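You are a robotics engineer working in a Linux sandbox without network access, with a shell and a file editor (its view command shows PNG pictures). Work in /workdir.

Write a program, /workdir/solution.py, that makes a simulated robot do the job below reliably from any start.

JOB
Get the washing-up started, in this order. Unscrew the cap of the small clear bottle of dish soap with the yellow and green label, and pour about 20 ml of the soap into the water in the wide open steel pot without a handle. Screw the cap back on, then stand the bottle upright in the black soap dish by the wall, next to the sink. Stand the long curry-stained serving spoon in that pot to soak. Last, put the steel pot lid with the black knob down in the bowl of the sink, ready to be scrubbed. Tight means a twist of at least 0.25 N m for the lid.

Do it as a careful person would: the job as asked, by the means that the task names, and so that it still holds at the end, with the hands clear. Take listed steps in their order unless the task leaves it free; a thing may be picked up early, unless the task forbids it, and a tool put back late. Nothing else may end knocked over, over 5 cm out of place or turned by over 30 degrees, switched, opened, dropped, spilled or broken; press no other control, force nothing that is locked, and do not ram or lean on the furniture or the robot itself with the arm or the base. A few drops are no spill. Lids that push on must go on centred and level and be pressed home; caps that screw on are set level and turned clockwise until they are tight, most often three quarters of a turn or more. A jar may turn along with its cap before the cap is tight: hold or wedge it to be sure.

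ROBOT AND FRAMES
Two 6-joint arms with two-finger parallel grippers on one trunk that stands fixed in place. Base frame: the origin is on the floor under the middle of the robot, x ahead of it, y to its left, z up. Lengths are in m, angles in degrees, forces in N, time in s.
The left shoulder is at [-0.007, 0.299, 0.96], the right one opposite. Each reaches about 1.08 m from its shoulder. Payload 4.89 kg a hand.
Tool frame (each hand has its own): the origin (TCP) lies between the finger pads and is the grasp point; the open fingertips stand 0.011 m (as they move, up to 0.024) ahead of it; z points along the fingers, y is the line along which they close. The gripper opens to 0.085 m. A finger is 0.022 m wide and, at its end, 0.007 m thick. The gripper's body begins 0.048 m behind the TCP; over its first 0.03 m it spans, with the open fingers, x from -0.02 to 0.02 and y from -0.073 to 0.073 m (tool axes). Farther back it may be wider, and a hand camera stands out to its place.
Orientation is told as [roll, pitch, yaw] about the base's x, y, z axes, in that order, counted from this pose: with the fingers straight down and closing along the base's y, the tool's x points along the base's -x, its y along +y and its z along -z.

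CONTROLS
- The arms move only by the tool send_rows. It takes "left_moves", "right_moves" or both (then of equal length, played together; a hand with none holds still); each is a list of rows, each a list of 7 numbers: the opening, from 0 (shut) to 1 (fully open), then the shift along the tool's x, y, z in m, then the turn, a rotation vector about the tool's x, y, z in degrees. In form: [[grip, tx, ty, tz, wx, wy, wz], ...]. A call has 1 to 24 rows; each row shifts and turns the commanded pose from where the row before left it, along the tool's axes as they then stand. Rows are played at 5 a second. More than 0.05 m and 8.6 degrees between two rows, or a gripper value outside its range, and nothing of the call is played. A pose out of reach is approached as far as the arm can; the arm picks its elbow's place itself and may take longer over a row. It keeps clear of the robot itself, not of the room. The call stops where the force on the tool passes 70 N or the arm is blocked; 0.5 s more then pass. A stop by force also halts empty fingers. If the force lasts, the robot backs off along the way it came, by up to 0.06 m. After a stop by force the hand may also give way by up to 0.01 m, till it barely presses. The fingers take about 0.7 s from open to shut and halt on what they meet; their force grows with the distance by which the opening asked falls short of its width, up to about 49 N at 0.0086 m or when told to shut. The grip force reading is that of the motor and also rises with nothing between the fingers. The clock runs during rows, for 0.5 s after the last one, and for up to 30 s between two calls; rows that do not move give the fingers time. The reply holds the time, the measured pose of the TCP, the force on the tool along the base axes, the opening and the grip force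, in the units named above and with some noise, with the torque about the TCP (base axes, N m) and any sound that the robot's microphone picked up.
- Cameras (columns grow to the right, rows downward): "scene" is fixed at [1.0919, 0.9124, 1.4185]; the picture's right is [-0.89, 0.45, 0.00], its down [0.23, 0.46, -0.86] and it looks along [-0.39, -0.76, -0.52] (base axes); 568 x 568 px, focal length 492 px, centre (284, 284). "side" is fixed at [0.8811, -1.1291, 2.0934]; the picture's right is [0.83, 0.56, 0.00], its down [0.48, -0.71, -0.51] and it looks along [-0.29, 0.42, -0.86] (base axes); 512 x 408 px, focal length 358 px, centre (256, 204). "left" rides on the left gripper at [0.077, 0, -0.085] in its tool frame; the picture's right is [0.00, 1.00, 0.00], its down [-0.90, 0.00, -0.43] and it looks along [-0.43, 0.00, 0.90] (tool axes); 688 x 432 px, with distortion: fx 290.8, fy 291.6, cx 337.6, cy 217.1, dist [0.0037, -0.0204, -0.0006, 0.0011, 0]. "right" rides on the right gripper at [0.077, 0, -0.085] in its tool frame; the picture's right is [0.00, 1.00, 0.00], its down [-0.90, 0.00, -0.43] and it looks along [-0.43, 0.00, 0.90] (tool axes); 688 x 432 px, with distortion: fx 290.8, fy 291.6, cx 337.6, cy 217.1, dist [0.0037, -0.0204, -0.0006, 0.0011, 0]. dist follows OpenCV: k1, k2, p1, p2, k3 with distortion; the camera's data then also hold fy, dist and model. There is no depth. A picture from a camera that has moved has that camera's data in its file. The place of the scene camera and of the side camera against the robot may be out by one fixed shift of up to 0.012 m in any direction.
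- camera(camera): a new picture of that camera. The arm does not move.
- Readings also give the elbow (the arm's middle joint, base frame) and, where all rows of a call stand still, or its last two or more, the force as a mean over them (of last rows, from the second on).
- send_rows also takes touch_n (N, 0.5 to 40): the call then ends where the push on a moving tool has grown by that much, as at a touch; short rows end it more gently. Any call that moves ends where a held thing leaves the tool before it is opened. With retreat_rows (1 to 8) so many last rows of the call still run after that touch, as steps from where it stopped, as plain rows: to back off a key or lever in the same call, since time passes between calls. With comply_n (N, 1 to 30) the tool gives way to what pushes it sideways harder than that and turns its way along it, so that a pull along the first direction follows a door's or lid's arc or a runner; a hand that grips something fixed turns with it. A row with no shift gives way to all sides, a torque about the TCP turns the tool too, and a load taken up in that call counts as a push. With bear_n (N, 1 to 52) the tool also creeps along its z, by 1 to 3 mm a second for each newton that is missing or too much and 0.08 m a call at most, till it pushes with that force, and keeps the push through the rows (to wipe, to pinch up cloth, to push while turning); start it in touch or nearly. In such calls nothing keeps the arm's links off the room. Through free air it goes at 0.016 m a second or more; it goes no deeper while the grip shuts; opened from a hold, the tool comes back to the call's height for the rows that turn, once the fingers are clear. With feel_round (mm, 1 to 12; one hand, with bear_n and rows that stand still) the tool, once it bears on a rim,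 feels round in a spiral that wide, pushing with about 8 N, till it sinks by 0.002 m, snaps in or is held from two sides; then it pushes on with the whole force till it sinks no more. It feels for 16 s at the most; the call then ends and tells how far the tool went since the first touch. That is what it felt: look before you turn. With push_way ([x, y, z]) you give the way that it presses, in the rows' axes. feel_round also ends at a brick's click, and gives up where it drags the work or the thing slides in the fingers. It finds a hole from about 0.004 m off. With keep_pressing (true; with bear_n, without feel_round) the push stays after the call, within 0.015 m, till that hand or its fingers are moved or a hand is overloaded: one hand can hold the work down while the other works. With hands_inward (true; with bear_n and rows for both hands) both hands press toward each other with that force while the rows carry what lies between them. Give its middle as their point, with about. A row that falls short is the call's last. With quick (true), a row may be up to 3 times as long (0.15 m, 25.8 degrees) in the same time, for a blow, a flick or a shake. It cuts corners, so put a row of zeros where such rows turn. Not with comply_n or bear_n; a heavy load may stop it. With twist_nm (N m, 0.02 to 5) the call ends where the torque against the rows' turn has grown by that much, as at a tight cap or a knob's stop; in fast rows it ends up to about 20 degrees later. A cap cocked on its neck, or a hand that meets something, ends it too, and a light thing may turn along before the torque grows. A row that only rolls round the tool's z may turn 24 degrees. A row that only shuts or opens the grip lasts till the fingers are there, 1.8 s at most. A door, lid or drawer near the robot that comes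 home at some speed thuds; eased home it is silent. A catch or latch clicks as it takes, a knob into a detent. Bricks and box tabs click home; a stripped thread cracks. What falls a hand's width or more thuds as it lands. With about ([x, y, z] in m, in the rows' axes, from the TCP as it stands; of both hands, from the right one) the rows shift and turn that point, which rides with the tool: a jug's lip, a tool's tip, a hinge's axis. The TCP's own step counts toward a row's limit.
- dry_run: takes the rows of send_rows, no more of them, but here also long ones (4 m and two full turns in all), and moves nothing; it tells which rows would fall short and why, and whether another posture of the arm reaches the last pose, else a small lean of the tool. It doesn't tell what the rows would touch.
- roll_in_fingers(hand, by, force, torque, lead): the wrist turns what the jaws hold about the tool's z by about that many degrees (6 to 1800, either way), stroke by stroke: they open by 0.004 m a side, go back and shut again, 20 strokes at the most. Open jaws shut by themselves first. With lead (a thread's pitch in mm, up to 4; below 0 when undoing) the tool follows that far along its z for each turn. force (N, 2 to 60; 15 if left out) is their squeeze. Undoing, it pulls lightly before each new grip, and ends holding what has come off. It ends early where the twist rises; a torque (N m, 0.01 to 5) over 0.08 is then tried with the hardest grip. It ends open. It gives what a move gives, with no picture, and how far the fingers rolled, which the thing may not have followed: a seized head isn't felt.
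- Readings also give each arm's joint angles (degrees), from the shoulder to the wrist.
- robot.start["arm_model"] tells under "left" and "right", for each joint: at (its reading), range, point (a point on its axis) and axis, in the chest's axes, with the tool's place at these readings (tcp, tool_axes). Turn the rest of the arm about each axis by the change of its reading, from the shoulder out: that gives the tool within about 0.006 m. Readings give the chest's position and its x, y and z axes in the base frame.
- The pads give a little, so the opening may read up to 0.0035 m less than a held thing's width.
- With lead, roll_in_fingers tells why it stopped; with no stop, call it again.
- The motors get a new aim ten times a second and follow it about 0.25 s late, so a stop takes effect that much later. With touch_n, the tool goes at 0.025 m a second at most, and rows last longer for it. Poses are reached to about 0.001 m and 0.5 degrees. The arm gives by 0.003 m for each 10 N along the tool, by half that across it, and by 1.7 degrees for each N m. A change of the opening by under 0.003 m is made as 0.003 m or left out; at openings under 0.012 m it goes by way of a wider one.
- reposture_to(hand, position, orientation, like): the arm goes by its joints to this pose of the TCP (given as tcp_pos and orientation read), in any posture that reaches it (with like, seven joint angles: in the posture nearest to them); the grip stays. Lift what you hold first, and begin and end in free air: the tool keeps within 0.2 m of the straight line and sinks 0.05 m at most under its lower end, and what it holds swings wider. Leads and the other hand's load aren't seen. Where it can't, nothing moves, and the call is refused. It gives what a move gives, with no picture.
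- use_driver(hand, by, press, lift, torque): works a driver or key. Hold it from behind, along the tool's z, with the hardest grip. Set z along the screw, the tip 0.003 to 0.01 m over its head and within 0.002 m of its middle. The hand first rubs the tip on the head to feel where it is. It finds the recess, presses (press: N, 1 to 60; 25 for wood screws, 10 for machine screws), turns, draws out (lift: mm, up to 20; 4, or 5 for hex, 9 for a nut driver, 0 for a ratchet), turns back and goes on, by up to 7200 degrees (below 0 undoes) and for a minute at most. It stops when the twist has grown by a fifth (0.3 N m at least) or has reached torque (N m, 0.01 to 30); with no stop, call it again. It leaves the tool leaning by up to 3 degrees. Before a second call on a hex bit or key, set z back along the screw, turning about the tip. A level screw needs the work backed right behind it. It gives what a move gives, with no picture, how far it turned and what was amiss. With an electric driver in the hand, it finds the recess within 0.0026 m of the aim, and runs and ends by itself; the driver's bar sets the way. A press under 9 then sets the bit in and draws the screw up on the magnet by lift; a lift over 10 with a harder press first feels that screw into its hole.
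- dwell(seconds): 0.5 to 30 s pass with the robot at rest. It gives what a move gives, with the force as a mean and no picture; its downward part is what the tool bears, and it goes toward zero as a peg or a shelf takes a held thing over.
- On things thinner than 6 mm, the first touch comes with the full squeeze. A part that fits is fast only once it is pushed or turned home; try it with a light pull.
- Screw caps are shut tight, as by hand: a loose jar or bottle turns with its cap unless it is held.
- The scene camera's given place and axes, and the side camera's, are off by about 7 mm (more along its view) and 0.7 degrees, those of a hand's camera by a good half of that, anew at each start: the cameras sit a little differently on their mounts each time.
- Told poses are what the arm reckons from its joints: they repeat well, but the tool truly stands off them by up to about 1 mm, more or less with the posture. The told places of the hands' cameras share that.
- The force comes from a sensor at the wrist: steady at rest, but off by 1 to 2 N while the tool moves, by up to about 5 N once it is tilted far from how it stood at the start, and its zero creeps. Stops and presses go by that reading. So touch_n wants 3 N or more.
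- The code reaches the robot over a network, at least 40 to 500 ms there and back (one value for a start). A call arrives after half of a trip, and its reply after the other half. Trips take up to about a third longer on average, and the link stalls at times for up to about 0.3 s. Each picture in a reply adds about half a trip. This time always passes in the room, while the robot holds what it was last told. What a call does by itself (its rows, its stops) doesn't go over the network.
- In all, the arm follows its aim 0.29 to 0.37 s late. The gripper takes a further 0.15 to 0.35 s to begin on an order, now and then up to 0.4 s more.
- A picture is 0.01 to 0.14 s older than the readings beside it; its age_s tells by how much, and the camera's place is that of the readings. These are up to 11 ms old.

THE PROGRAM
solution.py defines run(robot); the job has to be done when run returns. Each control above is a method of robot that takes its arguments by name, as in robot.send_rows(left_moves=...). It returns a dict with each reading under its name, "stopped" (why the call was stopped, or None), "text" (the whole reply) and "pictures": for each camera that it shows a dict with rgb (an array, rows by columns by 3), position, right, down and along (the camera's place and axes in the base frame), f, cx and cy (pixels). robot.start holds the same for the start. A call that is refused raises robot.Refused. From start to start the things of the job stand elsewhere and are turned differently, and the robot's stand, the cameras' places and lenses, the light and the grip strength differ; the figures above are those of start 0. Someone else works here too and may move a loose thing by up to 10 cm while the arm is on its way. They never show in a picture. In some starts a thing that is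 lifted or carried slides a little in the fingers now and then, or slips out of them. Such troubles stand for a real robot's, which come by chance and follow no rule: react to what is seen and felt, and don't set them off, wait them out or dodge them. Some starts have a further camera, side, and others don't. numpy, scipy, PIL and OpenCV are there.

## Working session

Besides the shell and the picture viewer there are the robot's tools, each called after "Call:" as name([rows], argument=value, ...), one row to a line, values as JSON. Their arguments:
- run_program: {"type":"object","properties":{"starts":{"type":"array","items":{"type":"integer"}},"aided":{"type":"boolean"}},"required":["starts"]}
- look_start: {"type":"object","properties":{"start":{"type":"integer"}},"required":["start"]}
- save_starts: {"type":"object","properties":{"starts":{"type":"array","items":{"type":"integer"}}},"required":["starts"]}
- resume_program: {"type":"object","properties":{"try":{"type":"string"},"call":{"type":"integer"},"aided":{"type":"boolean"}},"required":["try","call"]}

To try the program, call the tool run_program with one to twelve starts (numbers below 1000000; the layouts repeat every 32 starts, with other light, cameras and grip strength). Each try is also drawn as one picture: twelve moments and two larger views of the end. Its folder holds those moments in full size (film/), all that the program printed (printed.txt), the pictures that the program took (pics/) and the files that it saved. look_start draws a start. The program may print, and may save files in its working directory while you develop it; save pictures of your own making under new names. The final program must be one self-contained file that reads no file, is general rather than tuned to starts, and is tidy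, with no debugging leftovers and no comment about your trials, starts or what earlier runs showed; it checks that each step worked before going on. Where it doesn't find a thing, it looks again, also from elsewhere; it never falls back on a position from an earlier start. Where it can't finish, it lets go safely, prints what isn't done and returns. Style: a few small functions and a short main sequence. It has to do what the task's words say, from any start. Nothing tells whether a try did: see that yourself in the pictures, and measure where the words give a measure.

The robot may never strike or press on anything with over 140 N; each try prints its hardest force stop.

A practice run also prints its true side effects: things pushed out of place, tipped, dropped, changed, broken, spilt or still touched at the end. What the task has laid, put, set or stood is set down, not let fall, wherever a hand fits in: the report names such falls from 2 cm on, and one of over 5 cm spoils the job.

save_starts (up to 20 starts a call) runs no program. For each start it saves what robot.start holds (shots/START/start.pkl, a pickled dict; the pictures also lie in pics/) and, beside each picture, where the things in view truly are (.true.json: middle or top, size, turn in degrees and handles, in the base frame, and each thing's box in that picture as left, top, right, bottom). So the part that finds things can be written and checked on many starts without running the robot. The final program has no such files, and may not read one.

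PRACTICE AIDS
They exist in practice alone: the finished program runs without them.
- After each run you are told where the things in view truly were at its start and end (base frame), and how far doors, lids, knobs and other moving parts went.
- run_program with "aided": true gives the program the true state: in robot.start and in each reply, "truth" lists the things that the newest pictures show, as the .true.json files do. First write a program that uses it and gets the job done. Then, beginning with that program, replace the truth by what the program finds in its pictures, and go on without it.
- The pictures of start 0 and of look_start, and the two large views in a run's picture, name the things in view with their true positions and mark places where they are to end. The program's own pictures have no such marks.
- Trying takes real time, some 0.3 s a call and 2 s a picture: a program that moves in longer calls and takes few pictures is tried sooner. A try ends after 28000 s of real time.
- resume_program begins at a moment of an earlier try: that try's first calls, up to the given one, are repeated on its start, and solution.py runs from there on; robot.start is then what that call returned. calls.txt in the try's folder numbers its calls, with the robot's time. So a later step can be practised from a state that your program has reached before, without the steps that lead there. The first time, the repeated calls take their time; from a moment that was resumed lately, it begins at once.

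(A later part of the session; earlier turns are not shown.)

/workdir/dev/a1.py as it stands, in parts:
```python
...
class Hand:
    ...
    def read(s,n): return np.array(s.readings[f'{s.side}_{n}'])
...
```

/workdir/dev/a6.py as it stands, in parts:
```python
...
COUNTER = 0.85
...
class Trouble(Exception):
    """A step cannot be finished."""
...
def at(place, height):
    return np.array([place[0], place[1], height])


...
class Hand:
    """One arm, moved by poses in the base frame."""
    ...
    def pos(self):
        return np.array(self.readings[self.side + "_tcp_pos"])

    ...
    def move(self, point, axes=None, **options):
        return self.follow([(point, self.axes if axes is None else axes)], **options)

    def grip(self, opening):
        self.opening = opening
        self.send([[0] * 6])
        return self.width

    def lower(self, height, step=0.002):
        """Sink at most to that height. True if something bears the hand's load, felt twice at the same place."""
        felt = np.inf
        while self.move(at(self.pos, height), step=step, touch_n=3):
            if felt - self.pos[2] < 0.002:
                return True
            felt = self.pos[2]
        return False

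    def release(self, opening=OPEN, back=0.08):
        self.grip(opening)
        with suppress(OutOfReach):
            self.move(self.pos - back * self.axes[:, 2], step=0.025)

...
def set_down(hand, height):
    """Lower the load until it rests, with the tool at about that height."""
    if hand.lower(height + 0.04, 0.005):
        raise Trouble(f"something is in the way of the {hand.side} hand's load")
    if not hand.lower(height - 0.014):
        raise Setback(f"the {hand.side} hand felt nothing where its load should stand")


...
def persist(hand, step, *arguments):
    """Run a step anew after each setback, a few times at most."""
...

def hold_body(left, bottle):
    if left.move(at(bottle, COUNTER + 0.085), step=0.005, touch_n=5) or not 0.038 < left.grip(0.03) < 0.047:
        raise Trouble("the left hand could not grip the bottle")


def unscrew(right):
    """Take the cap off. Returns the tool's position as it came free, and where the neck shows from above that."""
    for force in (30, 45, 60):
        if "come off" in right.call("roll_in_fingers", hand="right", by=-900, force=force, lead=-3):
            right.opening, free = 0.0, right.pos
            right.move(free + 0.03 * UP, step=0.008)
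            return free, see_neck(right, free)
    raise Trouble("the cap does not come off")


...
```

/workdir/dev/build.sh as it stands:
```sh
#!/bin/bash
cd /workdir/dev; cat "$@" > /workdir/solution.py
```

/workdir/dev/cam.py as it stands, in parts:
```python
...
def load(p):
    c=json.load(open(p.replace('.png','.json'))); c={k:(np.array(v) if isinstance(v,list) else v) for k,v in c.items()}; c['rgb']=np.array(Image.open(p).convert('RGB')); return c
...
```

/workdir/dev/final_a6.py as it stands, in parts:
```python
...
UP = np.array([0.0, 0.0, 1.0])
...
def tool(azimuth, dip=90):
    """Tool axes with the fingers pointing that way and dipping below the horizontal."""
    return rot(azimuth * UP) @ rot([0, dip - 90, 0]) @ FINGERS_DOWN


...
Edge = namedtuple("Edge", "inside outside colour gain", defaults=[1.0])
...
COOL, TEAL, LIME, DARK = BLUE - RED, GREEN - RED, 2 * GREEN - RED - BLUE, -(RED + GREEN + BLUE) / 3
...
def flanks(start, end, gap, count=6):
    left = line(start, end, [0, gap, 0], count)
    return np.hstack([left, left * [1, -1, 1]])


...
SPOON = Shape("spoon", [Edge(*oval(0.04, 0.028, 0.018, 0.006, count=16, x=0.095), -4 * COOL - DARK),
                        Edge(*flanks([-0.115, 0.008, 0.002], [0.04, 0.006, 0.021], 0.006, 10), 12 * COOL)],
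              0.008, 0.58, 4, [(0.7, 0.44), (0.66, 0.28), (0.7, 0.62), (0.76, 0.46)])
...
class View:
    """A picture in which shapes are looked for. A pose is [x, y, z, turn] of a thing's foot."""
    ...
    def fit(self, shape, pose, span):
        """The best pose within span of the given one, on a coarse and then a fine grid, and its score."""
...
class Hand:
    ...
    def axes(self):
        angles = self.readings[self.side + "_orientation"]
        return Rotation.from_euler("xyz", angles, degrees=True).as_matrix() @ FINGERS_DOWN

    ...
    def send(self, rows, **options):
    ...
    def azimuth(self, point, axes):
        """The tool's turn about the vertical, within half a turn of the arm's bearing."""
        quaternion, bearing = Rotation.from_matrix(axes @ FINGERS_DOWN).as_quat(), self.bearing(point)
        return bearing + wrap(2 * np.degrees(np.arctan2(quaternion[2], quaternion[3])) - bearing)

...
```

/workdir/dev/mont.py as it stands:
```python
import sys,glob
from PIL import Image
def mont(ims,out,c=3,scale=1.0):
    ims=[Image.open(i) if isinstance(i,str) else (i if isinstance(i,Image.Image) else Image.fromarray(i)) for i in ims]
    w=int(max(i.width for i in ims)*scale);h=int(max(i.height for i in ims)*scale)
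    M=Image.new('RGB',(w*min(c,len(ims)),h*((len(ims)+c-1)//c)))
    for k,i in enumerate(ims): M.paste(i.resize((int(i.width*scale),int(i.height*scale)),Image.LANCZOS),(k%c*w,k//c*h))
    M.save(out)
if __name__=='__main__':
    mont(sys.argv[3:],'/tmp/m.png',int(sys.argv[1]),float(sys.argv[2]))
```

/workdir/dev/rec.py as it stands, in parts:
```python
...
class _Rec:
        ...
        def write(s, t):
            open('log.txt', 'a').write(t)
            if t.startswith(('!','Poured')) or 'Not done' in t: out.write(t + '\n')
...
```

View /tmp/m.png

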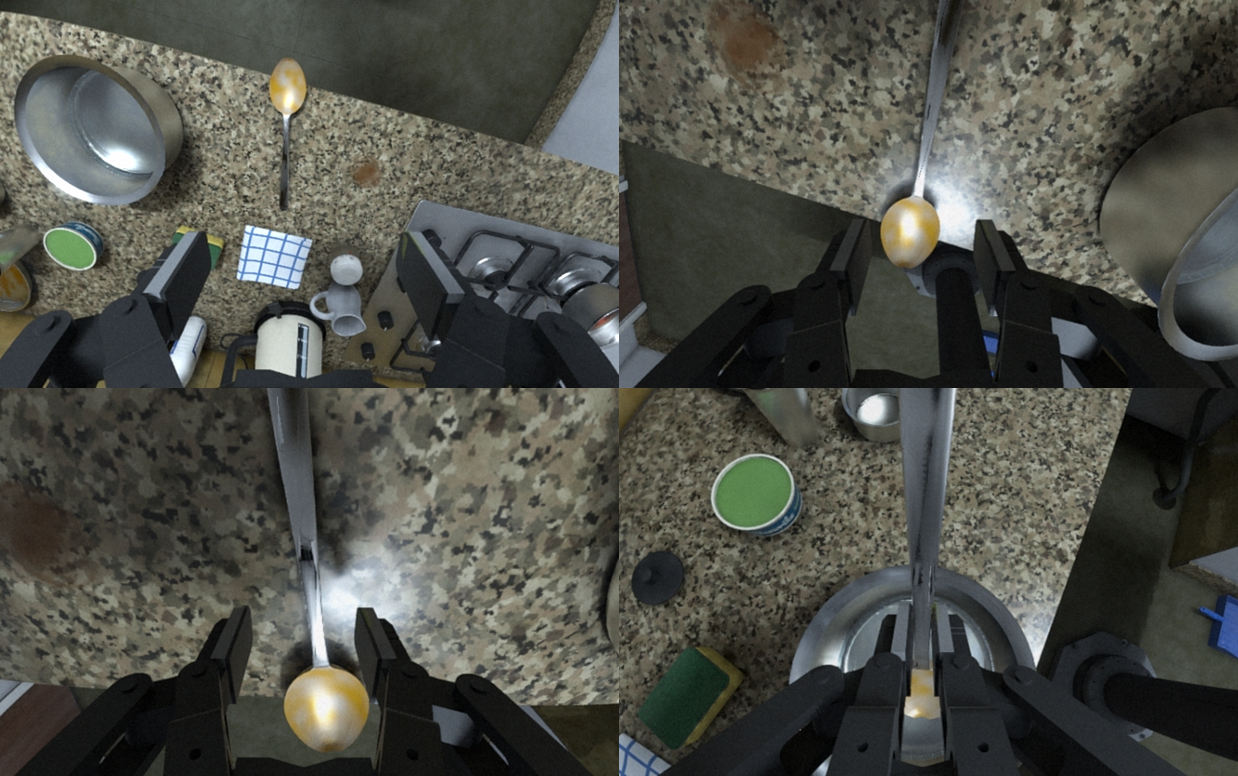

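Call:
resume_program(try="runs/019_start131", call=119)

```text
start 131: the program ran to its end; ended at 319 s after 7 calls; force stops 0; side effects: curry spoon is still touched; picture: runs/020_start131/film.png
truly, at the start (base frame, m): dish soap bottle middle [0.88, -0.226, 0.93], turned -113.0 degrees; rice pot middle [0.782, 0.157, 0.902], turned -39.0 degrees; black soap dish top [0.605, -1.284, 0.854], turned 180.0 degrees; serving spoon middle [0.751, 0.421, 0.861], turned -170.0 degrees; rice pot top [0.782, 0.157, 0.854], turned -39.0 degrees; pot lid middle [0.694, -0.894, 0.878], turned 38.0 degrees; sink top [0.19, -1.1, 0.68], turned -180.0 degrees
truly, at the end (base frame, m): dish soap bottle middle [0.545, -1.273, 0.934], turned -81.0 degrees; rice pot middle [0.782, 0.157, 0.902], turned -39.0 degrees; black soap dish top [0.605, -1.284, 0.854], turned 180.0 degrees; serving spoon middle [0.799, 0.103, 0.942], turned 115.0 degrees; rice pot top [0.782, 0.157, 0.854], turned -39.0 degrees; pot lid middle [0.694, -0.894, 0.878], turned 38.0 degrees; sink top [0.19, -1.1, 0.68], turned -180.0 degrees; lid middle [0.545, -1.273, 1.007], turned 166.0 degrees; sponge middle [1.005, 0.29, 0.866]; dishwash paste tub middle [1.058, 0.045, 0.868], turned -180.0 degrees; left tap handle middle [0.261, -1.281, 1.093], turned to 0.0 degrees (shut 0.0, open 90.0); hand grater middle [0.66, -1.392, 1.32], turned -180.0 degrees; tap spout middle [0.19, -1.282, 1.223], turned to 0.0 degrees (shut 0.0, open -75.0); curd bowl middle [0.975, -0.145, 0.872], turned -180.0 degrees; tea tumbler middle [1.075, -0.075, 0.901], turned -180.0 degrees; sink plug middle [1.135, 0.195, 0.863], turned -180.0 degrees
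truly, parts that move: top drawer slides from 0 (shut) to 475 (open) mm: 0 at the start, 0 to 0 on the way, 0 at the end; left tap handle turns from 0 (shut) to 90 (open) degrees: 0 at the start, 0 to 0 on the way, 0 at the end; tap spout turns from 0 (shut) to -75 (open) degrees: 0 at the start, 0 to 0 on the way, 0 at the end; sink wall socket switch turns from -7 (shut) to 7 (open) degrees: -7 at the start, -7 to -7 on the way, -7 at the end; right tap handle turns from 0 (shut) to 90 (open) degrees: 0 at the start, 0 to 0 on the way, 0 at the end; dial turns from 0 (shut) to 355 (open) degrees: 0 at the start, 0 to 0 on the way, 0 at the end; hob front left knob turns from 0 (shut) to 160 (open) degrees: 0 at the start, 0 to 0 on the way, 0 at the end
['arm_model']
start [0.7903 0.1242 1.0701] [0.3, 36.9, 114.7] [-1.3, 0.7, -1.5] [-0.22, -0.11, 0.05] 0.0099 [2.5, 28.6, 0.0, 76.4, 123.8, 57.6, 122.6]
True [0.7902 0.1239 0.9764] [-0.4, 0.1, 0.2] [-0.13, -0.02, 0.01] 0.0099 stopped in row 19 (left hand): the force on the tool changed by as much as was asked; the commanded pose now lies on the row's line, as far along as the tool got
False [0.7902 0.1238 0.9763] [-0.4, -0.5, 2.3] [-0.08, -0.02, 0.03] 0.0099 None
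True [0.7907 0.1245 0.9661] [-0.8, 0.5, -1.5] [-0.19, -0.07, 0.02] 0.0099 stopped in row 7 (left hand): the force on the tool changed by as much as was asked; the commanded pose now lies on the row's line, as far along as the tool got
True [0.791  0.1241 0.9626] [-1.3, 0.2, -1.6] [-0.19, -0.12, 0.08] 0.0099 stopped in row 4 (left hand): the force on the tool changed by as much as was asked; the commanded pose now lies on the row's line, as far along as the tool got
True [0.7902 0.1242 0.957 ] [-0.6, 0.4, -0.8] [-0.14, -0.04, 0.02] 0.0099 stopped in row 5 (left hand): the force on the tool changed by as much as was asked; the commanded pose now lies on the row's line, as far along as the tool got
```

```bash
cd /workdir; cp dev/final_a6.py solution.py; cat > dev/touch.py <<'E'
import pickle,glob,sys,numpy as np
np.set_printoptions(precision=1,suppress=True,linewidth=200)
for f in sorted(sum([glob.glob(f'runs/{b}_start*/log.pkl') for b in sys.argv[2:]],[])):
    L=pickle.load(open(f,'rb'))
    out=[]
    for i,e in enumerate(L):
        if 'lower' in e['stack'] and sys.argv[1] in e['stack']:
            side='left' if 'left_moves' in e['args'] else 'right'
            out.append('%s%.4f/%.1f'%('*' if e['stopped'] else '',e[side+'_tcp_pos'][2],e[side+'_wrist_force'][2]))
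    print(f.split('/')[1],' '.join(out))
E
for k in soak_spoon sink_lid stand_bottle pour bring_bottle; do echo "== $k"; python3 dev/touch.py $k 013; done
```

```text
== soak_spoon
013_start32 0.9741/0.2 *0.9341/1.2 *0.9340/1.3
013_start35 0.9745/-0.2 *0.9372/1.0 *0.9372/0.0
013_start36 0.9750/-0.3 *0.9335/1.2 *0.9335/1.2
013_start37 
013_start38 0.9735/-0.5 *0.9347/0.3 *0.9347/0.4
013_start40 0.9743/-2.0 *0.9335/-1.0 *0.9335/-0.6
013_start48 0.9741/-1.5 *0.9342/0.3 *0.9342/-0.6
013_start50 0.9743/-0.2 *0.9342/1.4 *0.9342/1.5
013_start52 0.9740/-2.3 *0.9358/-0.6 *0.9357/-1.7
013_start55 0.9738/-1.0 *0.9342/-0.1 *0.9342/0.2
013_start56 0.9747/-1.6 *0.9346/-2.6 *0.9343/-1.0
013_start58 0.9741/0.4 *0.9330/1.1 *0.9330/1.3
== sink_lid
013_start32 0.8598/-1.7 0.7765/-1.7 *0.7364/1.0 *0.7364/-0.7
013_start35 0.8543/-1.2 0.7735/-2.1 *0.7351/-1.3 *0.7348/1.0
013_start36 0.8540/-1.7 0.7738/-1.6 *0.7344/1.1 *0.7344/0.4
013_start37 
013_start38 0.8538/-1.9 0.7740/-1.8 *0.7419/-0.2 *0.7418/0.3
013_start40 0.8536/-1.9 0.7734/-1.9 *0.7352/-1.0 *0.7352/-0.6
013_start48 0.8580/-1.2 0.7741/-0.9 *0.7360/0.3 *0.7360/1.2
013_start50 0.8580/-1.1 0.7745/-1.7 *0.7359/-1.0 *0.7359/-0.6
013_start52 0.8594/-1.6 0.7755/-1.5 *0.7349/0.5 *0.7349/-0.3
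013_start55 0.8537/-1.7 0.7736/-2.0 *0.7355/0.9 *0.7355/-0.1
013_start56 0.8535/-1.1 0.7730/-1.1 *0.7349/2.0 *0.7349/1.2
013_start58 0.8572/-1.5 0.7741/-1.6 *0.7362/-2.2 *0.7359/-0.2
== stand_bottle
013_start32 1.0525/-1.2 *1.0126/-0.2 *1.0126/-0.1
013_start35 1.0520/-0.7 *1.0120/-0.3 *1.0120/0.6
013_start36 1.0517/0.2 *1.0133/1.4 *1.0133/1.8
013_start37 
013_start38 1.0523/-0.7 *1.0125/0.6 *1.0125/0.3
013_start40 1.0511/-0.1 *1.0118/1.2 *1.0118/1.2
013_start48 1.0523/1.3 *1.0116/1.9 *1.0116/2.0
013_start50 1.0526/-0.4 *1.0123/0.2 *1.0123/0.4
013_start52 1.0527/0.8 *1.0131/1.6 *1.0131/1.7
013_start55 1.0523/0.6 *1.0122/1.7 *1.0121/1.4
013_start56 1.0516/1.8 *1.0119/3.1 *1.0118/3.2
013_start58 1.0519/0.3 *1.0119/0.5 *1.0119/0.5
== pour
013_start32 0.9763/-1.3 *0.9358/-0.6 *0.9358/-0.2
013_start35 0.9757/-0.6 *0.9353/-0.4 *0.9353/-0.1
013_start36 0.9764/-0.3 *0.9369/0.3 *0.9369/0.5
013_start37 
013_start38 0.9745/-1.7 *0.9369/-0.6 *0.9369/-0.6
013_start40 0.9765/-0.1 *0.9350/1.5 *0.9350/1.4
013_start48 0.9754/2.1 *0.9358/3.2 *0.9358/3.3
013_start50 0.9750/-0.4 *0.9363/0.3 *0.9363/0.4
013_start52 0.9755/-2.8 *0.9353/-1.9 *0.9353/-2.0
013_start55 0.9757/-1.8 *0.9352/-0.5 *0.9352/-0.5
013_start56 0.9744/-2.3 *0.9356/-0.3 *0.9356/-0.1
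013_start58 0.9757/-0.3 *0.9360/0.9 *0.9360/1.3 0.9744/0.2 *0.9358/0.7 *0.9358/0.7
== bring_bottle
013_start32 1.0470/-0.8 *1.0085/0.5 *1.0085/0.9
013_start35 1.0486/-0.2 *1.0073/0.3 *1.0073/-0.1
013_start36 1.0478/-1.0 *1.0075/0.8 *1.0075/0.6
013_start37 
013_start38 1.0484/-0.4 *1.0087/0.9 *1.0087/1.1
013_start40 1.0479/-0.5 *1.0085/1.4 *1.0086/1.1
013_start48 1.0483/-0.4 *1.0082/0.3 *1.0082/0.3
013_start50 1.0481/0.4 *1.0077/1.0 *1.0077/1.0
013_start52 1.0478/-0.7 *1.0076/0.6 *1.0076/0.5
013_start55 1.0477/-1.0 *1.0080/0.4 *1.0080/0.4
013_start56 1.0488/-0.8 *1.0072/0.4 *1.0072/0.9
013_start58 1.0477/-1.3 *1.0075/0.3 *1.0075/0.2
```

```bash
cd /workdir/dev; cp a6.py a7.py; python3 - <<'E'
s=open('a7.py').read()
old=s[s.index("    def lower(self"):s.index("    def release(self")]
new='''    def lower(self, height, step=0.002):
        """Sink at most to that height. True if something bears the hand's load, felt three times at one place."""
        felt = [np.inf] * 2
        while self.pos[2] > height + 0.003 and self.move(at(self.pos, height), step=step, touch_n=3):
            felt.append(self.pos[2])
            if felt[-3] - felt[-1] < 0.002:
                return True
        return False

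'''
s=s.replace(old,new)
old=s[s.index("def hold_body("):s.index("def unscrew(")]
new='''def hold_body(left, bottle):
    blocked = all(left.move(at(bottle, COUNTER + 0.085), step=0.005, touch_n=5) for _ in range(3))
    if blocked or not 0.038 < left.grip(0.03) < 0.047:
        raise Trouble("the left hand could not grip the bottle")


'''
s=s.replace(old,new)
s=s.replace("if not hand.lower(height - 0.014):","if not hand.lower(height - 0.017):")
open('a7.py','w').write(s)
E
diff a6.py a7.py; cat > x10.py <<'E'


def run(robot):
    readings = dict(robot.start)
    left, right = Hand(robot, "left", readings), Hand(robot, "right", readings)
    call = Hand.call
    def logged(self, control, **k):
        st = call(self, control, **k)
        if k.get('touch_n'): print(self.side, self.pos[2].round(4), st[:18])
        return st
    Hand.call = logged
    persist(left, soak_spoon, left)
    persist(right, sink_lid, right)
E
./build.sh a7.py x10.py; sed -n 100,107p ../runs/019_start131/calls.txt
```

```text
292,295c292,296
<         """Sink at most to that height. True if something bears the hand's load, felt twice at the same place."""
<         felt = np.inf
<         while self.move(at(self.pos, height), step=step, touch_n=3):
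<             if felt - self.pos[2] < 0.002:
---
>         """Sink at most to that height. True if something bears the hand's load, felt three times at one place."""
>         felt = [np.inf] * 2
>         while self.pos[2] > height + 0.003 and self.move(at(self.pos, height), step=step, touch_n=3):
>             felt.append(self.pos[2])
>             if felt[-3] - felt[-1] < 0.002:
297d297
<             felt = self.pos[2]
419c419
<     if not hand.lower(height - 0.014):
---
>     if not hand.lower(height - 0.017):
536c536,537
<     if left.move(at(bottle, COUNTER + 0.085), step=0.005, touch_n=5) or not 0.038 < left.grip(0.03) < 0.047:
---
>     blocked = all(left.move(at(bottle, COUNTER + 0.085), step=0.005, touch_n=5) for _ in range(3))
>     if blocked or not 0.038 < left.grip(0.03) < 0.047:
100 269.3 s send_rows
101 270.5 s send_rows
102 271.8 s send_rows
103 272.0 s camera
104 275.0 s send_rows
105 275.1 s camera
106 276.4 s send_rows
107 276.5 s camera
```

Call:
resume_program(try="runs/019_start131", call=103)

```text
start 131: the program crashed; ended at 346 s after 37 calls; force stops 0; side effects: none; picture: runs/021_start131/film.png
truly, at the start (base frame, m): dish soap bottle middle [0.88, -0.226, 0.93], turned -113.0 degrees; rice pot middle [0.782, 0.157, 0.902], turned -39.0 degrees; black soap dish top [0.605, -1.284, 0.854], turned 180.0 degrees; serving spoon middle [0.751, 0.421, 0.861], turned -170.0 degrees; rice pot top [0.782, 0.157, 0.854], turned -39.0 degrees; pot lid middle [0.694, -0.894, 0.878], turned 38.0 degrees; sink top [0.19, -1.1, 0.68], turned -180.0 degrees
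truly, at the end (base frame, m): dish soap bottle middle [0.545, -1.273, 0.934], turned -81.0 degrees; rice pot middle [0.782, 0.157, 0.902], turned -39.0 degrees; black soap dish top [0.605, -1.284, 0.854], turned 180.0 degrees; serving spoon middle [0.815, 0.134, 0.956], turned 116.0 degrees; rice pot top [0.782, 0.157, 0.854], turned -39.0 degrees; pot lid middle [0.694, -0.894, 0.878], turned 38.0 degrees; sink top [0.19, -1.1, 0.68], turned -180.0 degrees; lid middle [0.545, -1.273, 1.007], turned 166.0 degrees; left tap handle middle [0.261, -1.281, 1.093], turned to 0.0 degrees (shut 0.0, open 90.0); hand grater middle [0.66, -1.392, 1.32], turned -180.0 degrees; tap spout middle [0.19, -1.282, 1.223], turned to 0.0 degrees (shut 0.0, open -75.0); black soap dish middle [0.598, -1.283, 0.875], turned 180.0 degrees; scrub pad middle [0.639, -1.291, 0.86]; dial middle [0.96, 0.595, 0.898], turned to 0.0 degrees (shut 0.0, open 355.0); sink wall socket switch middle [0.826, -1.39, 1.16], turned to -7.0 degrees (shut -7.0, open 7.0); right tap handle middle [0.119, -1.281, 1.093], turned to 0.0 degrees (shut 0.0, open 90.0)
truly, parts that move: top drawer slides from 0 (shut) to 475 (open) mm: 0 at the start, 0 to 0 on the way, 0 at the end; left tap handle turns from 0 (shut) to 90 (open) degrees: 0 at the start, 0 to 0 on the way, 0 at the end; tap spout turns from 0 (shut) to -75 (open) degrees: 0 at the start, 0 to 0 on the way, 0 at the end; sink wall socket switch turns from -7 (shut) to 7 (open) degrees: -7 at the start, -7 to -7 on the way, -7 at the end; right tap handle turns from 0 (shut) to 90 (open) degrees: 0 at the start, 0 to 0 on the way, 0 at the end; dial turns from 0 (shut) to 355 (open) degrees: 0 at the start, 0 to 0 on the way, 0 at the end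; hob front left knob turns from 0 (shut) to 160 (open) degrees: 0 at the start, 0 to 0 on the way, 0 at the end
left 0.9448 
left 0.9026 
left 0.8763 
Traceback (most recent call last):
  File "solution.py", line 720, in run
    persist(left, soak_spoon, left)
    ~~~~~~~^^^^^^^^^^^^^^^^^^^^^^^^
  File "solution.py", line 436, in persist
    return step(*arguments)
  File "solution.py", line 667, in soak_spoon
    take(left, SPOON, lambda pose: (at(pose, SPOON_GRIP) + 0.015 * heading(pose[3]), pose[3]), 0.028, (0.0012, 0.016),
    ~~~~^^^^^^^^^^^^^^^^^^^^^^^^^^^^^^^^^^^^^^^^^^^^^^^^^^^^^^^^^^^^^^^^^^^^^^^^^^^^^^^^^^^^^^^^^^^^^^^^^^^^^^^^^^^^^^
  File "solution.py", line 385, in take
    for pose in sightings(hand, shape, hint):
                ~~~~~~~~~^^^^^^^^^^^^^^^^^^^
  File "solution.py", line 353, in sightings
    raise Missing(f"the {shape.name} could not be found or taken")
<run_path>.Missing: the spoon could not be found or taken
```

```bash
cd /workdir; cp dev/final_a6.py solution.py; cat runs/021_start131/calls.txt | tail -40 | tr '\n' ';'; ls runs/021_start131/pics | grep png | tr '\n' ' '; A=runs/021_start131/pics; python3 dev/mont.py 3 0.65 $(ls $A/*left.png | tail -n +2 | head -9)
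```

```text
101 270.5 s send_rows;102 271.8 s send_rows;103 272.0 s camera;104 274.9 s send_rows;105 275.1 s camera;106 276.4 s send_rows;107 276.5 s camera;108 279.0 s send_rows;109 279.1 s camera;110 285.7 s send_rows;111 285.8 s camera;112 291.6 s send_rows;113 296.1 s send_rows;114 296.2 s camera;115 298.3 s send_rows;116 300.3 s send_rows;117 303.5 s send_rows;118 306.8 s send_rows;119 308.8 s send_rows;120 310.3 s send_rows;121 315.5 s send_rows;122 315.6 s camera;123 316.9 s send_rows;124 317.0 s camera;125 319.5 s send_rows;126 319.6 s camera;127 322.8 s send_rows;128 322.9 s camera;129 326.8 s send_rows;130 326.9 s camera;131 330.9 s send_rows;132 331.2 s camera;133 334.5 s send_rows;134 334.6 s camera;135 337.9 s send_rows;136 338.0 s camera;137 342.1 s send_rows;138 342.2 s camera;139 345.5 s send_rows;140 345.7 s camera;130_right.png 132_left.png 134_left.png 136_left.png 138_left.png 142_left.png 151_left.png 153_left.png 155_left.png 157_left.png 160_left.png 162_left.png 164_left.png 166_left.png 168_left.png 171_left.png 
```

View /tmp/m.png

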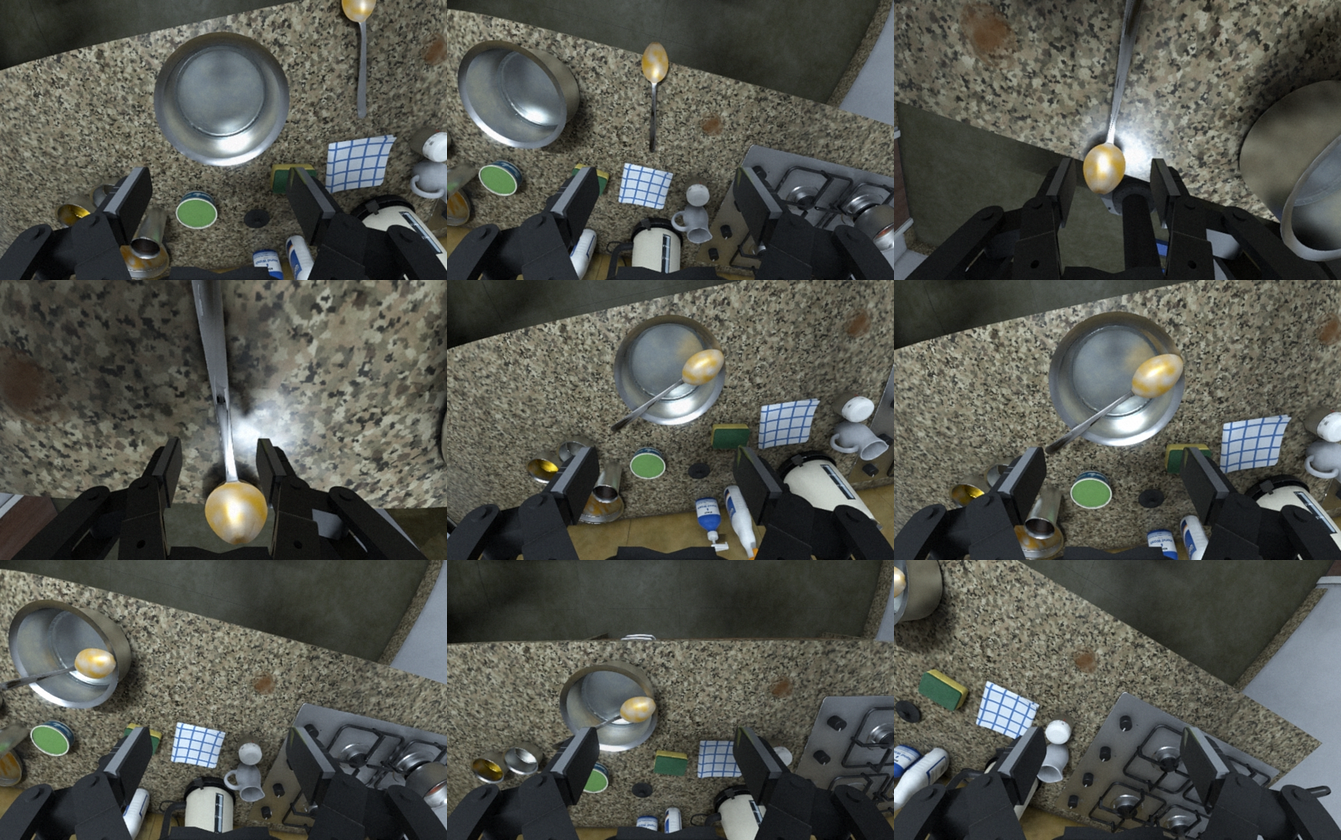

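View /workdir/runs/021_start131/film.png

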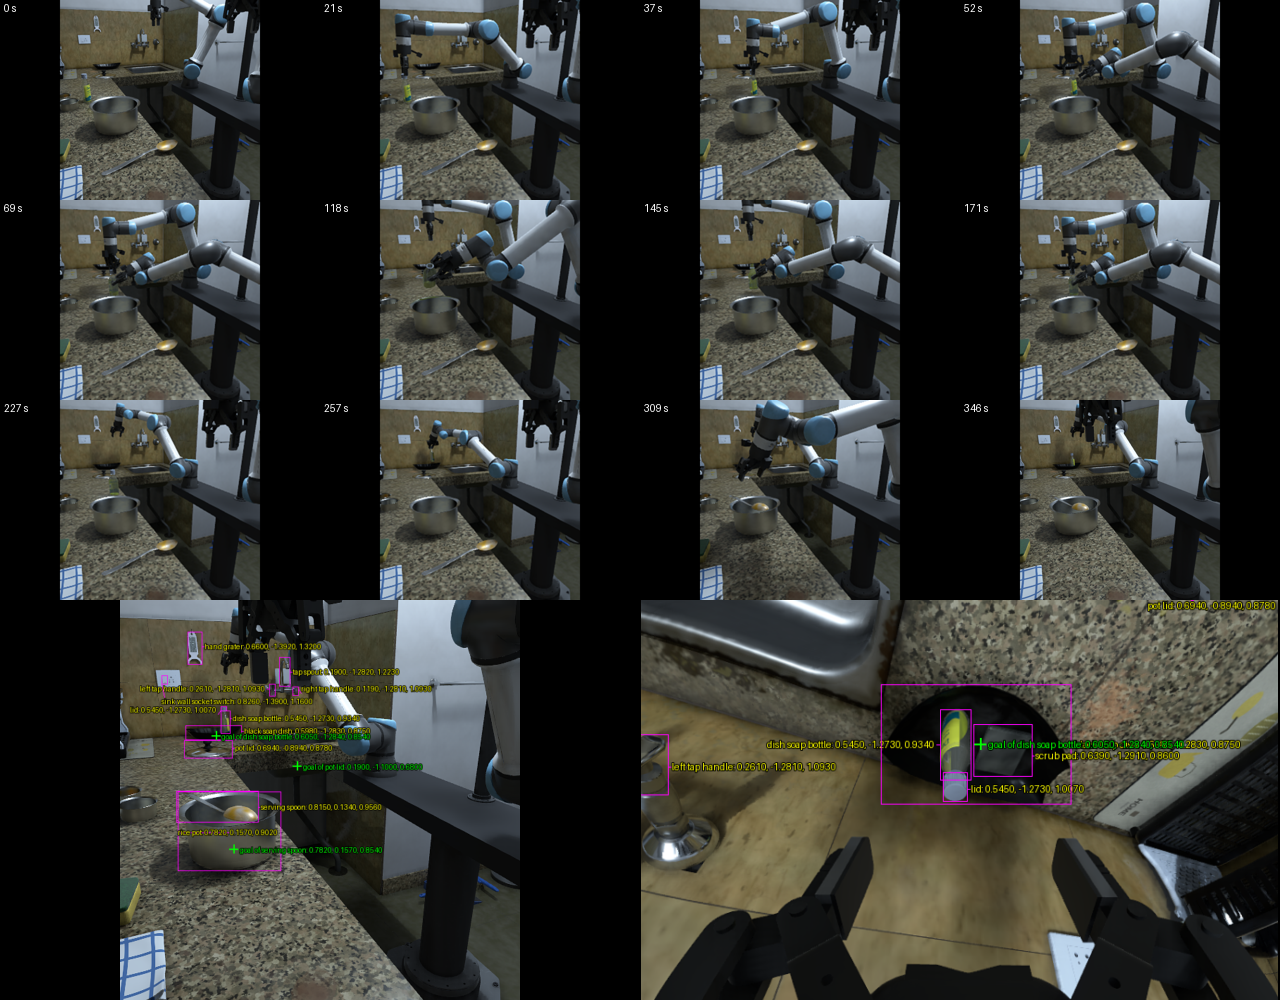

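```bash
cd /workdir/dev; cat > x11.py <<'E'


def run(robot):
    np.set_printoptions(precision=4, suppress=True, linewidth=170)
    readings = dict(robot.start)
    left = Hand(robot, "left", readings)
    def rel():
        for t in readings.get('truth', []):
            if 'spoon' in str(t.get('name')):
                return (left.axes.T @ (np.array(t['middle']) - left.pos)).round(4)
    def noise(tag):
        F = []
        for k in range(10):
            left.send([[0, 0, 0.001 * (-1) ** k, 0, 0, 0]])
            F.append(readings['left_wrist_force'])
        r = robot.camera(camera='left'); readings.update(r)
        print(tag, 'sd', np.std(F, 0).round(2), 'width', left.width, 'grip', readings['left_gripper_force'], 'rel', rel())
    left.opening = 0.05
    noise('open')
    home = left.pos
    for o in (0.0, 0.0065, 0.004):
        left.grip(o)
        left.move(home + 0.02 * UP, step=0.01)
        noise('grip %.4f' % o)
        left.move(home, step=0.005)
        left.grip(0.03)
E
./build.sh a7.py x11.py; cat slide.py | head -40
```

```text
import sys
from pic import *
from scipy.spatial.transform import Rotation as Ro
for d in sorted(glob.glob(f'/workdir/runs/{sys.argv[1]}_start*')):
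    rd={}; last={}; out=[]
    for i,e in enumerate(log(d)):
        rd.update(e); cur={}
        for t in e.get('truth',[]):
            if t['name'] not in('dish soap bottle','lid','serving spoon','pot lid') or 'centre' not in t: continue
            for s in('left','right'):
                if s+'_tcp_pos' not in rd or rd[s+'_gripper_force']<8: continue
                A=Ro.from_euler('xyz',rd[s+'_orientation'],degrees=True).as_matrix()@np.diag([-1,1,-1.]); r=A.T@(np.array(t['centre'])-rd[s+'_tcp_pos'])
                if np.linalg.norm(r)<.1:
                    k=(s,t['name']); cur[k]=r
                    if k in last and np.linalg.norm(r-last[k])>.0028 and e['call']!='roll_in_fingers': out.append(f"{i+1} {s[0]} {t['name']} {np.round((r-last[k])*1e3,0)} tilt {t.get('tilt')}")
        if 'truth' in e: last=cur
    print(d.split('/')[-1],out)
```

Call:
resume_program(try="runs/019_start131", call=115, aided=true)

```text
start 131: the program crashed; ended at 308 s after 11 calls; force stops 0; side effects: none; picture: runs/022_start131/film.png
truly, at the start (base frame, m): dish soap bottle middle [0.88, -0.226, 0.93], turned -113.0 degrees; rice pot middle [0.782, 0.157, 0.902], turned -39.0 degrees; black soap dish top [0.605, -1.284, 0.854], turned 180.0 degrees; serving spoon middle [0.751, 0.421, 0.861], turned -170.0 degrees; rice pot top [0.782, 0.157, 0.854], turned -39.0 degrees; pot lid middle [0.694, -0.894, 0.878], turned 38.0 degrees; sink top [0.19, -1.1, 0.68], turned -180.0 degrees
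truly, at the end (base frame, m): dish soap bottle middle [0.545, -1.273, 0.934], turned -81.0 degrees; rice pot middle [0.782, 0.157, 0.902], turned -39.0 degrees; black soap dish top [0.605, -1.284, 0.854], turned 180.0 degrees; serving spoon middle [0.751, 0.421, 0.861], turned -170.0 degrees; rice pot top [0.782, 0.157, 0.854], turned -39.0 degrees; pot lid middle [0.694, -0.894, 0.878], turned 38.0 degrees; lid middle [0.545, -1.273, 1.007], turned 166.0 degrees; checked wiping cloth middle [1.005, 0.45, 0.853], its own corners [[1.077, 0.521, 0.851], [1.071, 0.522, 0.853], [1.07, 0.519, 0.854], [1.074, 0.514, 0.856]], 26% lying open; kitchen timer middle [0.96, 0.595, 0.867], turned -90.0 degrees; dial middle [0.96, 0.595, 0.898], turned to 0.0 degrees (shut 0.0, open 355.0); left tap handle middle [0.261, -1.281, 1.093], turned to 0.0 degrees (shut 0.0, open 90.0); sponge middle [1.005, 0.29, 0.866]; hand grater middle [0.66, -1.392, 1.32], turned -180.0 degrees; tap spout middle [0.19, -1.282, 1.223], turned to 0.0 degrees (shut 0.0, open -75.0); hob front left knob middle [0.865, 0.745, 0.87], turned to 0.0 degrees (shut 0.0, open 160.0); milk jug middle [1.05, 0.6, 0.9], turned -90.0 degrees
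truly, parts that move: left tap handle turns from 0 (shut) to 90 (open) degrees: 0 at the start, 0 to 0 on the way, 0 at the end; tap spout turns from 0 (shut) to -75 (open) degrees: 0 at the start, 0 to 0 on the way, 0 at the end; sink wall socket switch turns from -7 (shut) to 7 (open) degrees: -7 at the start, -7 to -7 on the way, -7 at the end; right tap handle turns from 0 (shut) to 90 (open) degrees: 0 at the start, 0 to 0 on the way, 0 at the end; dial turns from 0 (shut) to 355 (open) degrees: 0 at the start, 0 to 0 on the way, 0 at the end; hob front left knob turns from 0 (shut) to 160 (open) degrees: 0 at the start, 0 to 0 on the way, 0 at the end
Traceback (most recent call last):
  File "solution.py", line 727, in run
    noise('open')
    ~~~~~^^^^^^^^
  File "solution.py", line 725, in noise
    print(tag, 'sd', np.std(F, 0).round(2), 'width', left.width, 'grip', readings['left_gripper_force'], 'rel', rel())
                                                                                                                ~~~^^
  File "solution.py", line 718, in rel
    return (left.axes.T @ (np.array(t['middle']) - left.pos)).round(4)
                                    ~^^^^^^^^^^
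KeyError: 'middle'
```

```bash
cd /workdir/dev; sed -i "s/t\['middle'\]/t['centre']/" x11.py; ./build.sh a7.py x11.py
```

```text
(no output)
```

Call:
resume_program(try="runs/019_start131", call=115, aided=true)

```text
start 131: the program ran to its end; ended at 357 s after 56 calls; force stops 0; side effects: none; picture: runs/023_start131/film.png
truly, at the start (base frame, m): dish soap bottle middle [0.88, -0.226, 0.93], turned -113.0 degrees; rice pot middle [0.782, 0.157, 0.902], turned -39.0 degrees; black soap dish top [0.605, -1.284, 0.854], turned 180.0 degrees; serving spoon middle [0.751, 0.421, 0.861], turned -170.0 degrees; rice pot top [0.782, 0.157, 0.854], turned -39.0 degrees; pot lid middle [0.694, -0.894, 0.878], turned 38.0 degrees; sink top [0.19, -1.1, 0.68], turned -180.0 degrees
truly, at the end (base frame, m): dish soap bottle middle [0.545, -1.273, 0.934], turned -81.0 degrees; rice pot middle [0.782, 0.157, 0.902], turned -39.0 degrees; black soap dish top [0.605, -1.284, 0.854], turned 180.0 degrees; serving spoon middle [0.75, 0.424, 0.861], turned -174.0 degrees; rice pot top [0.782, 0.157, 0.854], turned -39.0 degrees; pot lid middle [0.694, -0.894, 0.878], turned 38.0 degrees; lid middle [0.545, -1.273, 1.007], turned 166.0 degrees; checked wiping cloth middle [1.005, 0.45, 0.853], its own corners [[1.077, 0.521, 0.851], [1.071, 0.522, 0.853], [1.07, 0.519, 0.854], [1.074, 0.514, 0.856]], 26% lying open; kitchen timer middle [0.96, 0.595, 0.867], turned -90.0 degrees; dial middle [0.96, 0.595, 0.898], turned to 0.0 degrees (shut 0.0, open 355.0); left tap handle middle [0.261, -1.281, 1.093], turned to 0.0 degrees (shut 0.0, open 90.0); sponge middle [1.005, 0.29, 0.866]; hand grater middle [0.66, -1.392, 1.32], turned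 -180.0 degrees; tap spout middle [0.19, -1.282, 1.223], turned to 0.0 degrees (shut 0.0, open -75.0); milk jug middle [1.05, 0.6, 0.9], turned -90.0 degrees; black soap dish middle [0.598, -1.283, 0.875], turned 180.0 degrees
truly, parts that move: dial turns from 0 (shut) to 355 (open) degrees: 0 at the start, 0 to 0 on the way, 0 at the end; left tap handle turns from 0 (shut) to 90 (open) degrees: 0 at the start, 0 to 0 on the way, 0 at the end; tap spout turns from 0 (shut) to -75 (open) degrees: 0 at the start, 0 to 0 on the way, 0 at the end
open sd [0.2  0.19 0.18] width 0.0504 grip 0.0 rel [0.0082 0.0051 0.016 ]
grip 0.0000 sd [0.13 0.18 0.15] width 0.0097 grip 41.1 rel [0.0081 0.0022 0.0155]
grip 0.0065 sd [0.14 0.12 0.16] width 0.0099 grip 25.3 rel [0.0082 0.0024 0.0165]
grip 0.0040 sd [0.16 0.18 0.19] width 0.0099 grip 29.1 rel [0.0075 0.0022 0.0165]
```

```bash
cd /workdir/dev; cat > x11.py <<'E'


def run(robot):
    np.set_printoptions(precision=4, suppress=True, linewidth=170)
    readings = dict(robot.start)
    left = Hand(robot, "left", readings)
    def rel():
        for t in readings.get('truth', []):
            if 'spoon' in str(t.get('name')):
                return (left.axes.T @ (np.array(t['centre']) - left.pos)).round(4), t.get('tilt')
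    def noise(tag):
        F = []
        for k in range(6):
            left.send([[0, 0, 0.001 * (-1) ** k, 0, 0, 0]])
            F.append(readings['left_wrist_force'])
        r = robot.camera(camera='left'); readings.update(r)
        print(tag, 'sd', np.std(F, 0).round(2), 'width', left.width, 'grip', readings['left_gripper_force'], 'rel', rel())
    home, A = left.pos, left.axes
    az = left.azimuth(home, A)
    left.opening = 0.05
    for o in (0.0, 0.005):
        try:
            left.grip(o)
            left.move(home + 0.1 * UP, step=0.015)
            noise('grip %.4f level' % o)
            for dip in (110, 127):
                left.move(home + 0.1 * UP, tool(az, dip))
                noise('grip %.4f dip %d' % (o, dip))
            left.move(home + 0.1 * UP, tool(az - 60, 127))
            noise('grip %.4f turned' % o)
            left.move(home + 0.1 * UP, A)
            left.move(home + 0.002 * UP, step=0.01)
            left.grip(0.03)
            left.move(home)
        except Setback as e:
            print(e); return
E
./build.sh a7.py x11.py
```

```text
(no output)
```

Call:
resume_program(try="runs/019_start131", call=115, aided=true)

```text
start 131: the program ran to its end; ended at 382 s after 74 calls; force stops 0; side effects: none; picture: runs/024_start131/film.png
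truly, at the start (base frame, m): dish soap bottle middle [0.88, -0.226, 0.93], turned -113.0 degrees; rice pot middle [0.782, 0.157, 0.902], turned -39.0 degrees; black soap dish top [0.605, -1.284, 0.854], turned 180.0 degrees; serving spoon middle [0.751, 0.421, 0.861], turned -170.0 degrees; rice pot top [0.782, 0.157, 0.854], turned -39.0 degrees; pot lid middle [0.694, -0.894, 0.878], turned 38.0 degrees; sink top [0.19, -1.1, 0.68], turned -180.0 degrees
truly, at the end (base frame, m): dish soap bottle middle [0.545, -1.273, 0.934], turned -81.0 degrees; rice pot middle [0.782, 0.157, 0.902], turned -39.0 degrees; black soap dish top [0.605, -1.284, 0.854], turned 180.0 degrees; serving spoon middle [0.753, 0.424, 0.861], turned -175.0 degrees; rice pot top [0.782, 0.157, 0.854], turned -39.0 degrees; pot lid middle [0.694, -0.894, 0.878], turned 38.0 degrees; lid middle [0.545, -1.273, 1.007], turned 166.0 degrees; checked wiping cloth middle [1.005, 0.45, 0.853], its own corners [[1.077, 0.521, 0.851], [1.071, 0.522, 0.853], [1.07, 0.519, 0.854], [1.074, 0.514, 0.856]], 26% lying open; kitchen timer middle [0.96, 0.595, 0.867], turned -90.0 degrees; dial middle [0.96, 0.595, 0.898], turned to 0.0 degrees (shut 0.0, open 355.0); left tap handle middle [0.261, -1.281, 1.093], turned to 0.0 degrees (shut 0.0, open 90.0); sponge middle [1.005, 0.29, 0.866]; hand grater middle [0.66, -1.392, 1.32], turned -180.0 degrees; tap spout middle [0.19, -1.282, 1.223], turned to 0.0 degrees (shut 0.0, open -75.0); milk jug middle [1.05, 0.6, 0.9], turned -90.0 degrees; black soap dish middle [0.598, -1.283, 0.875], turned 180.0 degrees
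truly, parts that move: dial turns from 0 (shut) to 355 (open) degrees: 0 at the start, 0 to 0 on the way, 0 at the end; left tap handle turns from 0 (shut) to 90 (open) degrees: 0 at the start, 0 to 0 on the way, 0 at the end; tap spout turns from 0 (shut) to -75 (open) degrees: 0 at the start, 0 to 0 on the way, 0 at the end; hob front left knob turns from 0 (shut) to 160 (open) degrees: 0 at the start, 0 to 0 on the way, 0 at the end
grip 0.0000 level sd [0.11 0.12 0.06] width 0.0097 grip 40.8 rel (array([0.0086, 0.0021, 0.0162]), 18)
grip 0.0000 dip 110 sd [0.11 0.11 0.16] width 0.0097 grip 40.9 rel (array([0.0091, 0.0028, 0.015 ]), 32)
grip 0.0000 dip 127 sd [0.13 0.11 0.14] width 0.0097 grip 40.5 rel (array([0.0093, 0.0024, 0.0155]), 45)
grip 0.0000 turned sd [0.13 0.23 0.15] width 0.0097 grip 40.8 rel (array([0.0093, 0.0028, 0.0162]), 46)
grip 0.0050 level sd [0.07 0.18 0.15] width 0.0099 grip 29.4 rel (array([0.0098, 0.0022, 0.0167]), 14)
grip 0.0050 dip 110 sd [0.12 0.21 0.19] width 0.0099 grip 28.8 rel (array([0.0108, 0.0021, 0.0161]), 25)
grip 0.0050 dip 127 sd [0.15 0.16 0.08] width 0.0097 grip 28.9 rel (array([0.0102, 0.0021, 0.0164]), 41)
grip 0.0050 turned sd [0.13 0.11 0.15] width 0.0097 grip 28.8 rel (array([0.0108, 0.0019, 0.0168]), 41)
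```

```bash
cd /workdir; cp dev/final_a6.py solution.py; cd dev; cat ../runs/021_start131/pics/151_left.json | head -c 600; echo; cat > t9.py <<'E'
import json,glob,sys,numpy as np
from PIL import Image
from a7 import *
def load(f):
    p=json.load(open(f[:-4]+'.json')); p['rgb']=np.array(Image.open(f).convert('RGB')); return p
np.set_printoptions(precision=3,suppress=True)
V={
 'same':SPOON.edges,
 'end':[SPOON.edges[0],Edge(*flanks([-0.125,0.008,0.002],[-0.06,0.008,0.009],0.006,8),12*COOL)],
 'gain':[SPOON.edges[0],SPOON.edges[1]._replace(gain=1.6)],
}
if __name__=='__main__':
  for n in (130+2,151,153,155,157,160):
    v=View(load(f'../runs/021_start131/pics/{n}_left.png'))
    for k,e in V.items():
        p,s=v.fit(SPOON._replace(edges=e),[0.782,0.157,COUNTER+0.096,0],[0.12,0.12,0,180])
        print(n,k,p,round(s,2))
E
python3 t9.py
```

```text
{"position": [0.665, 0.1705, 1.2954], "right": [0.1799, 0.9836, 0.0024], "down": [0.8453, -0.1558, 0.511], "along": [0.5031, -0.09, -0.8596], "f": 290.8, "cx": 337.6, "cy": 217.1, "fy": 291.6, "dist": [0.0037, -0.0204, -0.0006, 0.0011, 0], "model": "radial", "age_s": 0.017}
132 same [  0.781   0.068   0.946 176.279] 0.37
132 end [   0.86     0.261    0.946 -100.396] 0.52
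132 gain [   0.862    0.255    0.946 -100.446] 0.46
151 same [  0.814   0.126   0.946 -88.107] 0.42
151 end [  0.806   0.129   0.946 116.028] 0.79
151 gain [  0.807   0.128   0.946 115.81 ] 0.65
153 same [  0.808   0.126   0.946 116.041] 0.52
153 end [  0.807   0.129   0.946 115.857] 0.77
153 gain [  0.804   0.133   0.946 116.383] 0.7
155 same [  0.843   0.17    0.946 146.655] 0.44
155 end [   0.835    0.269    0.946 -142.324] 0.54
155 gain [  0.843   0.17    0.946 146.799] 0.59
157 same [  0.829   0.228   0.946 -55.654] 0.48
157 end [  0.808   0.138   0.946 119.559] 0.6
157 gain [  0.808   0.13    0.946 118.83 ] 0.64
160 same [ 0.815  0.268  0.946 10.185] 0.23
160 end [0.85  0.268 0.946 9.211] 0.32
160 gain [ 0.812  0.268  0.946 10.181] 0.29
```

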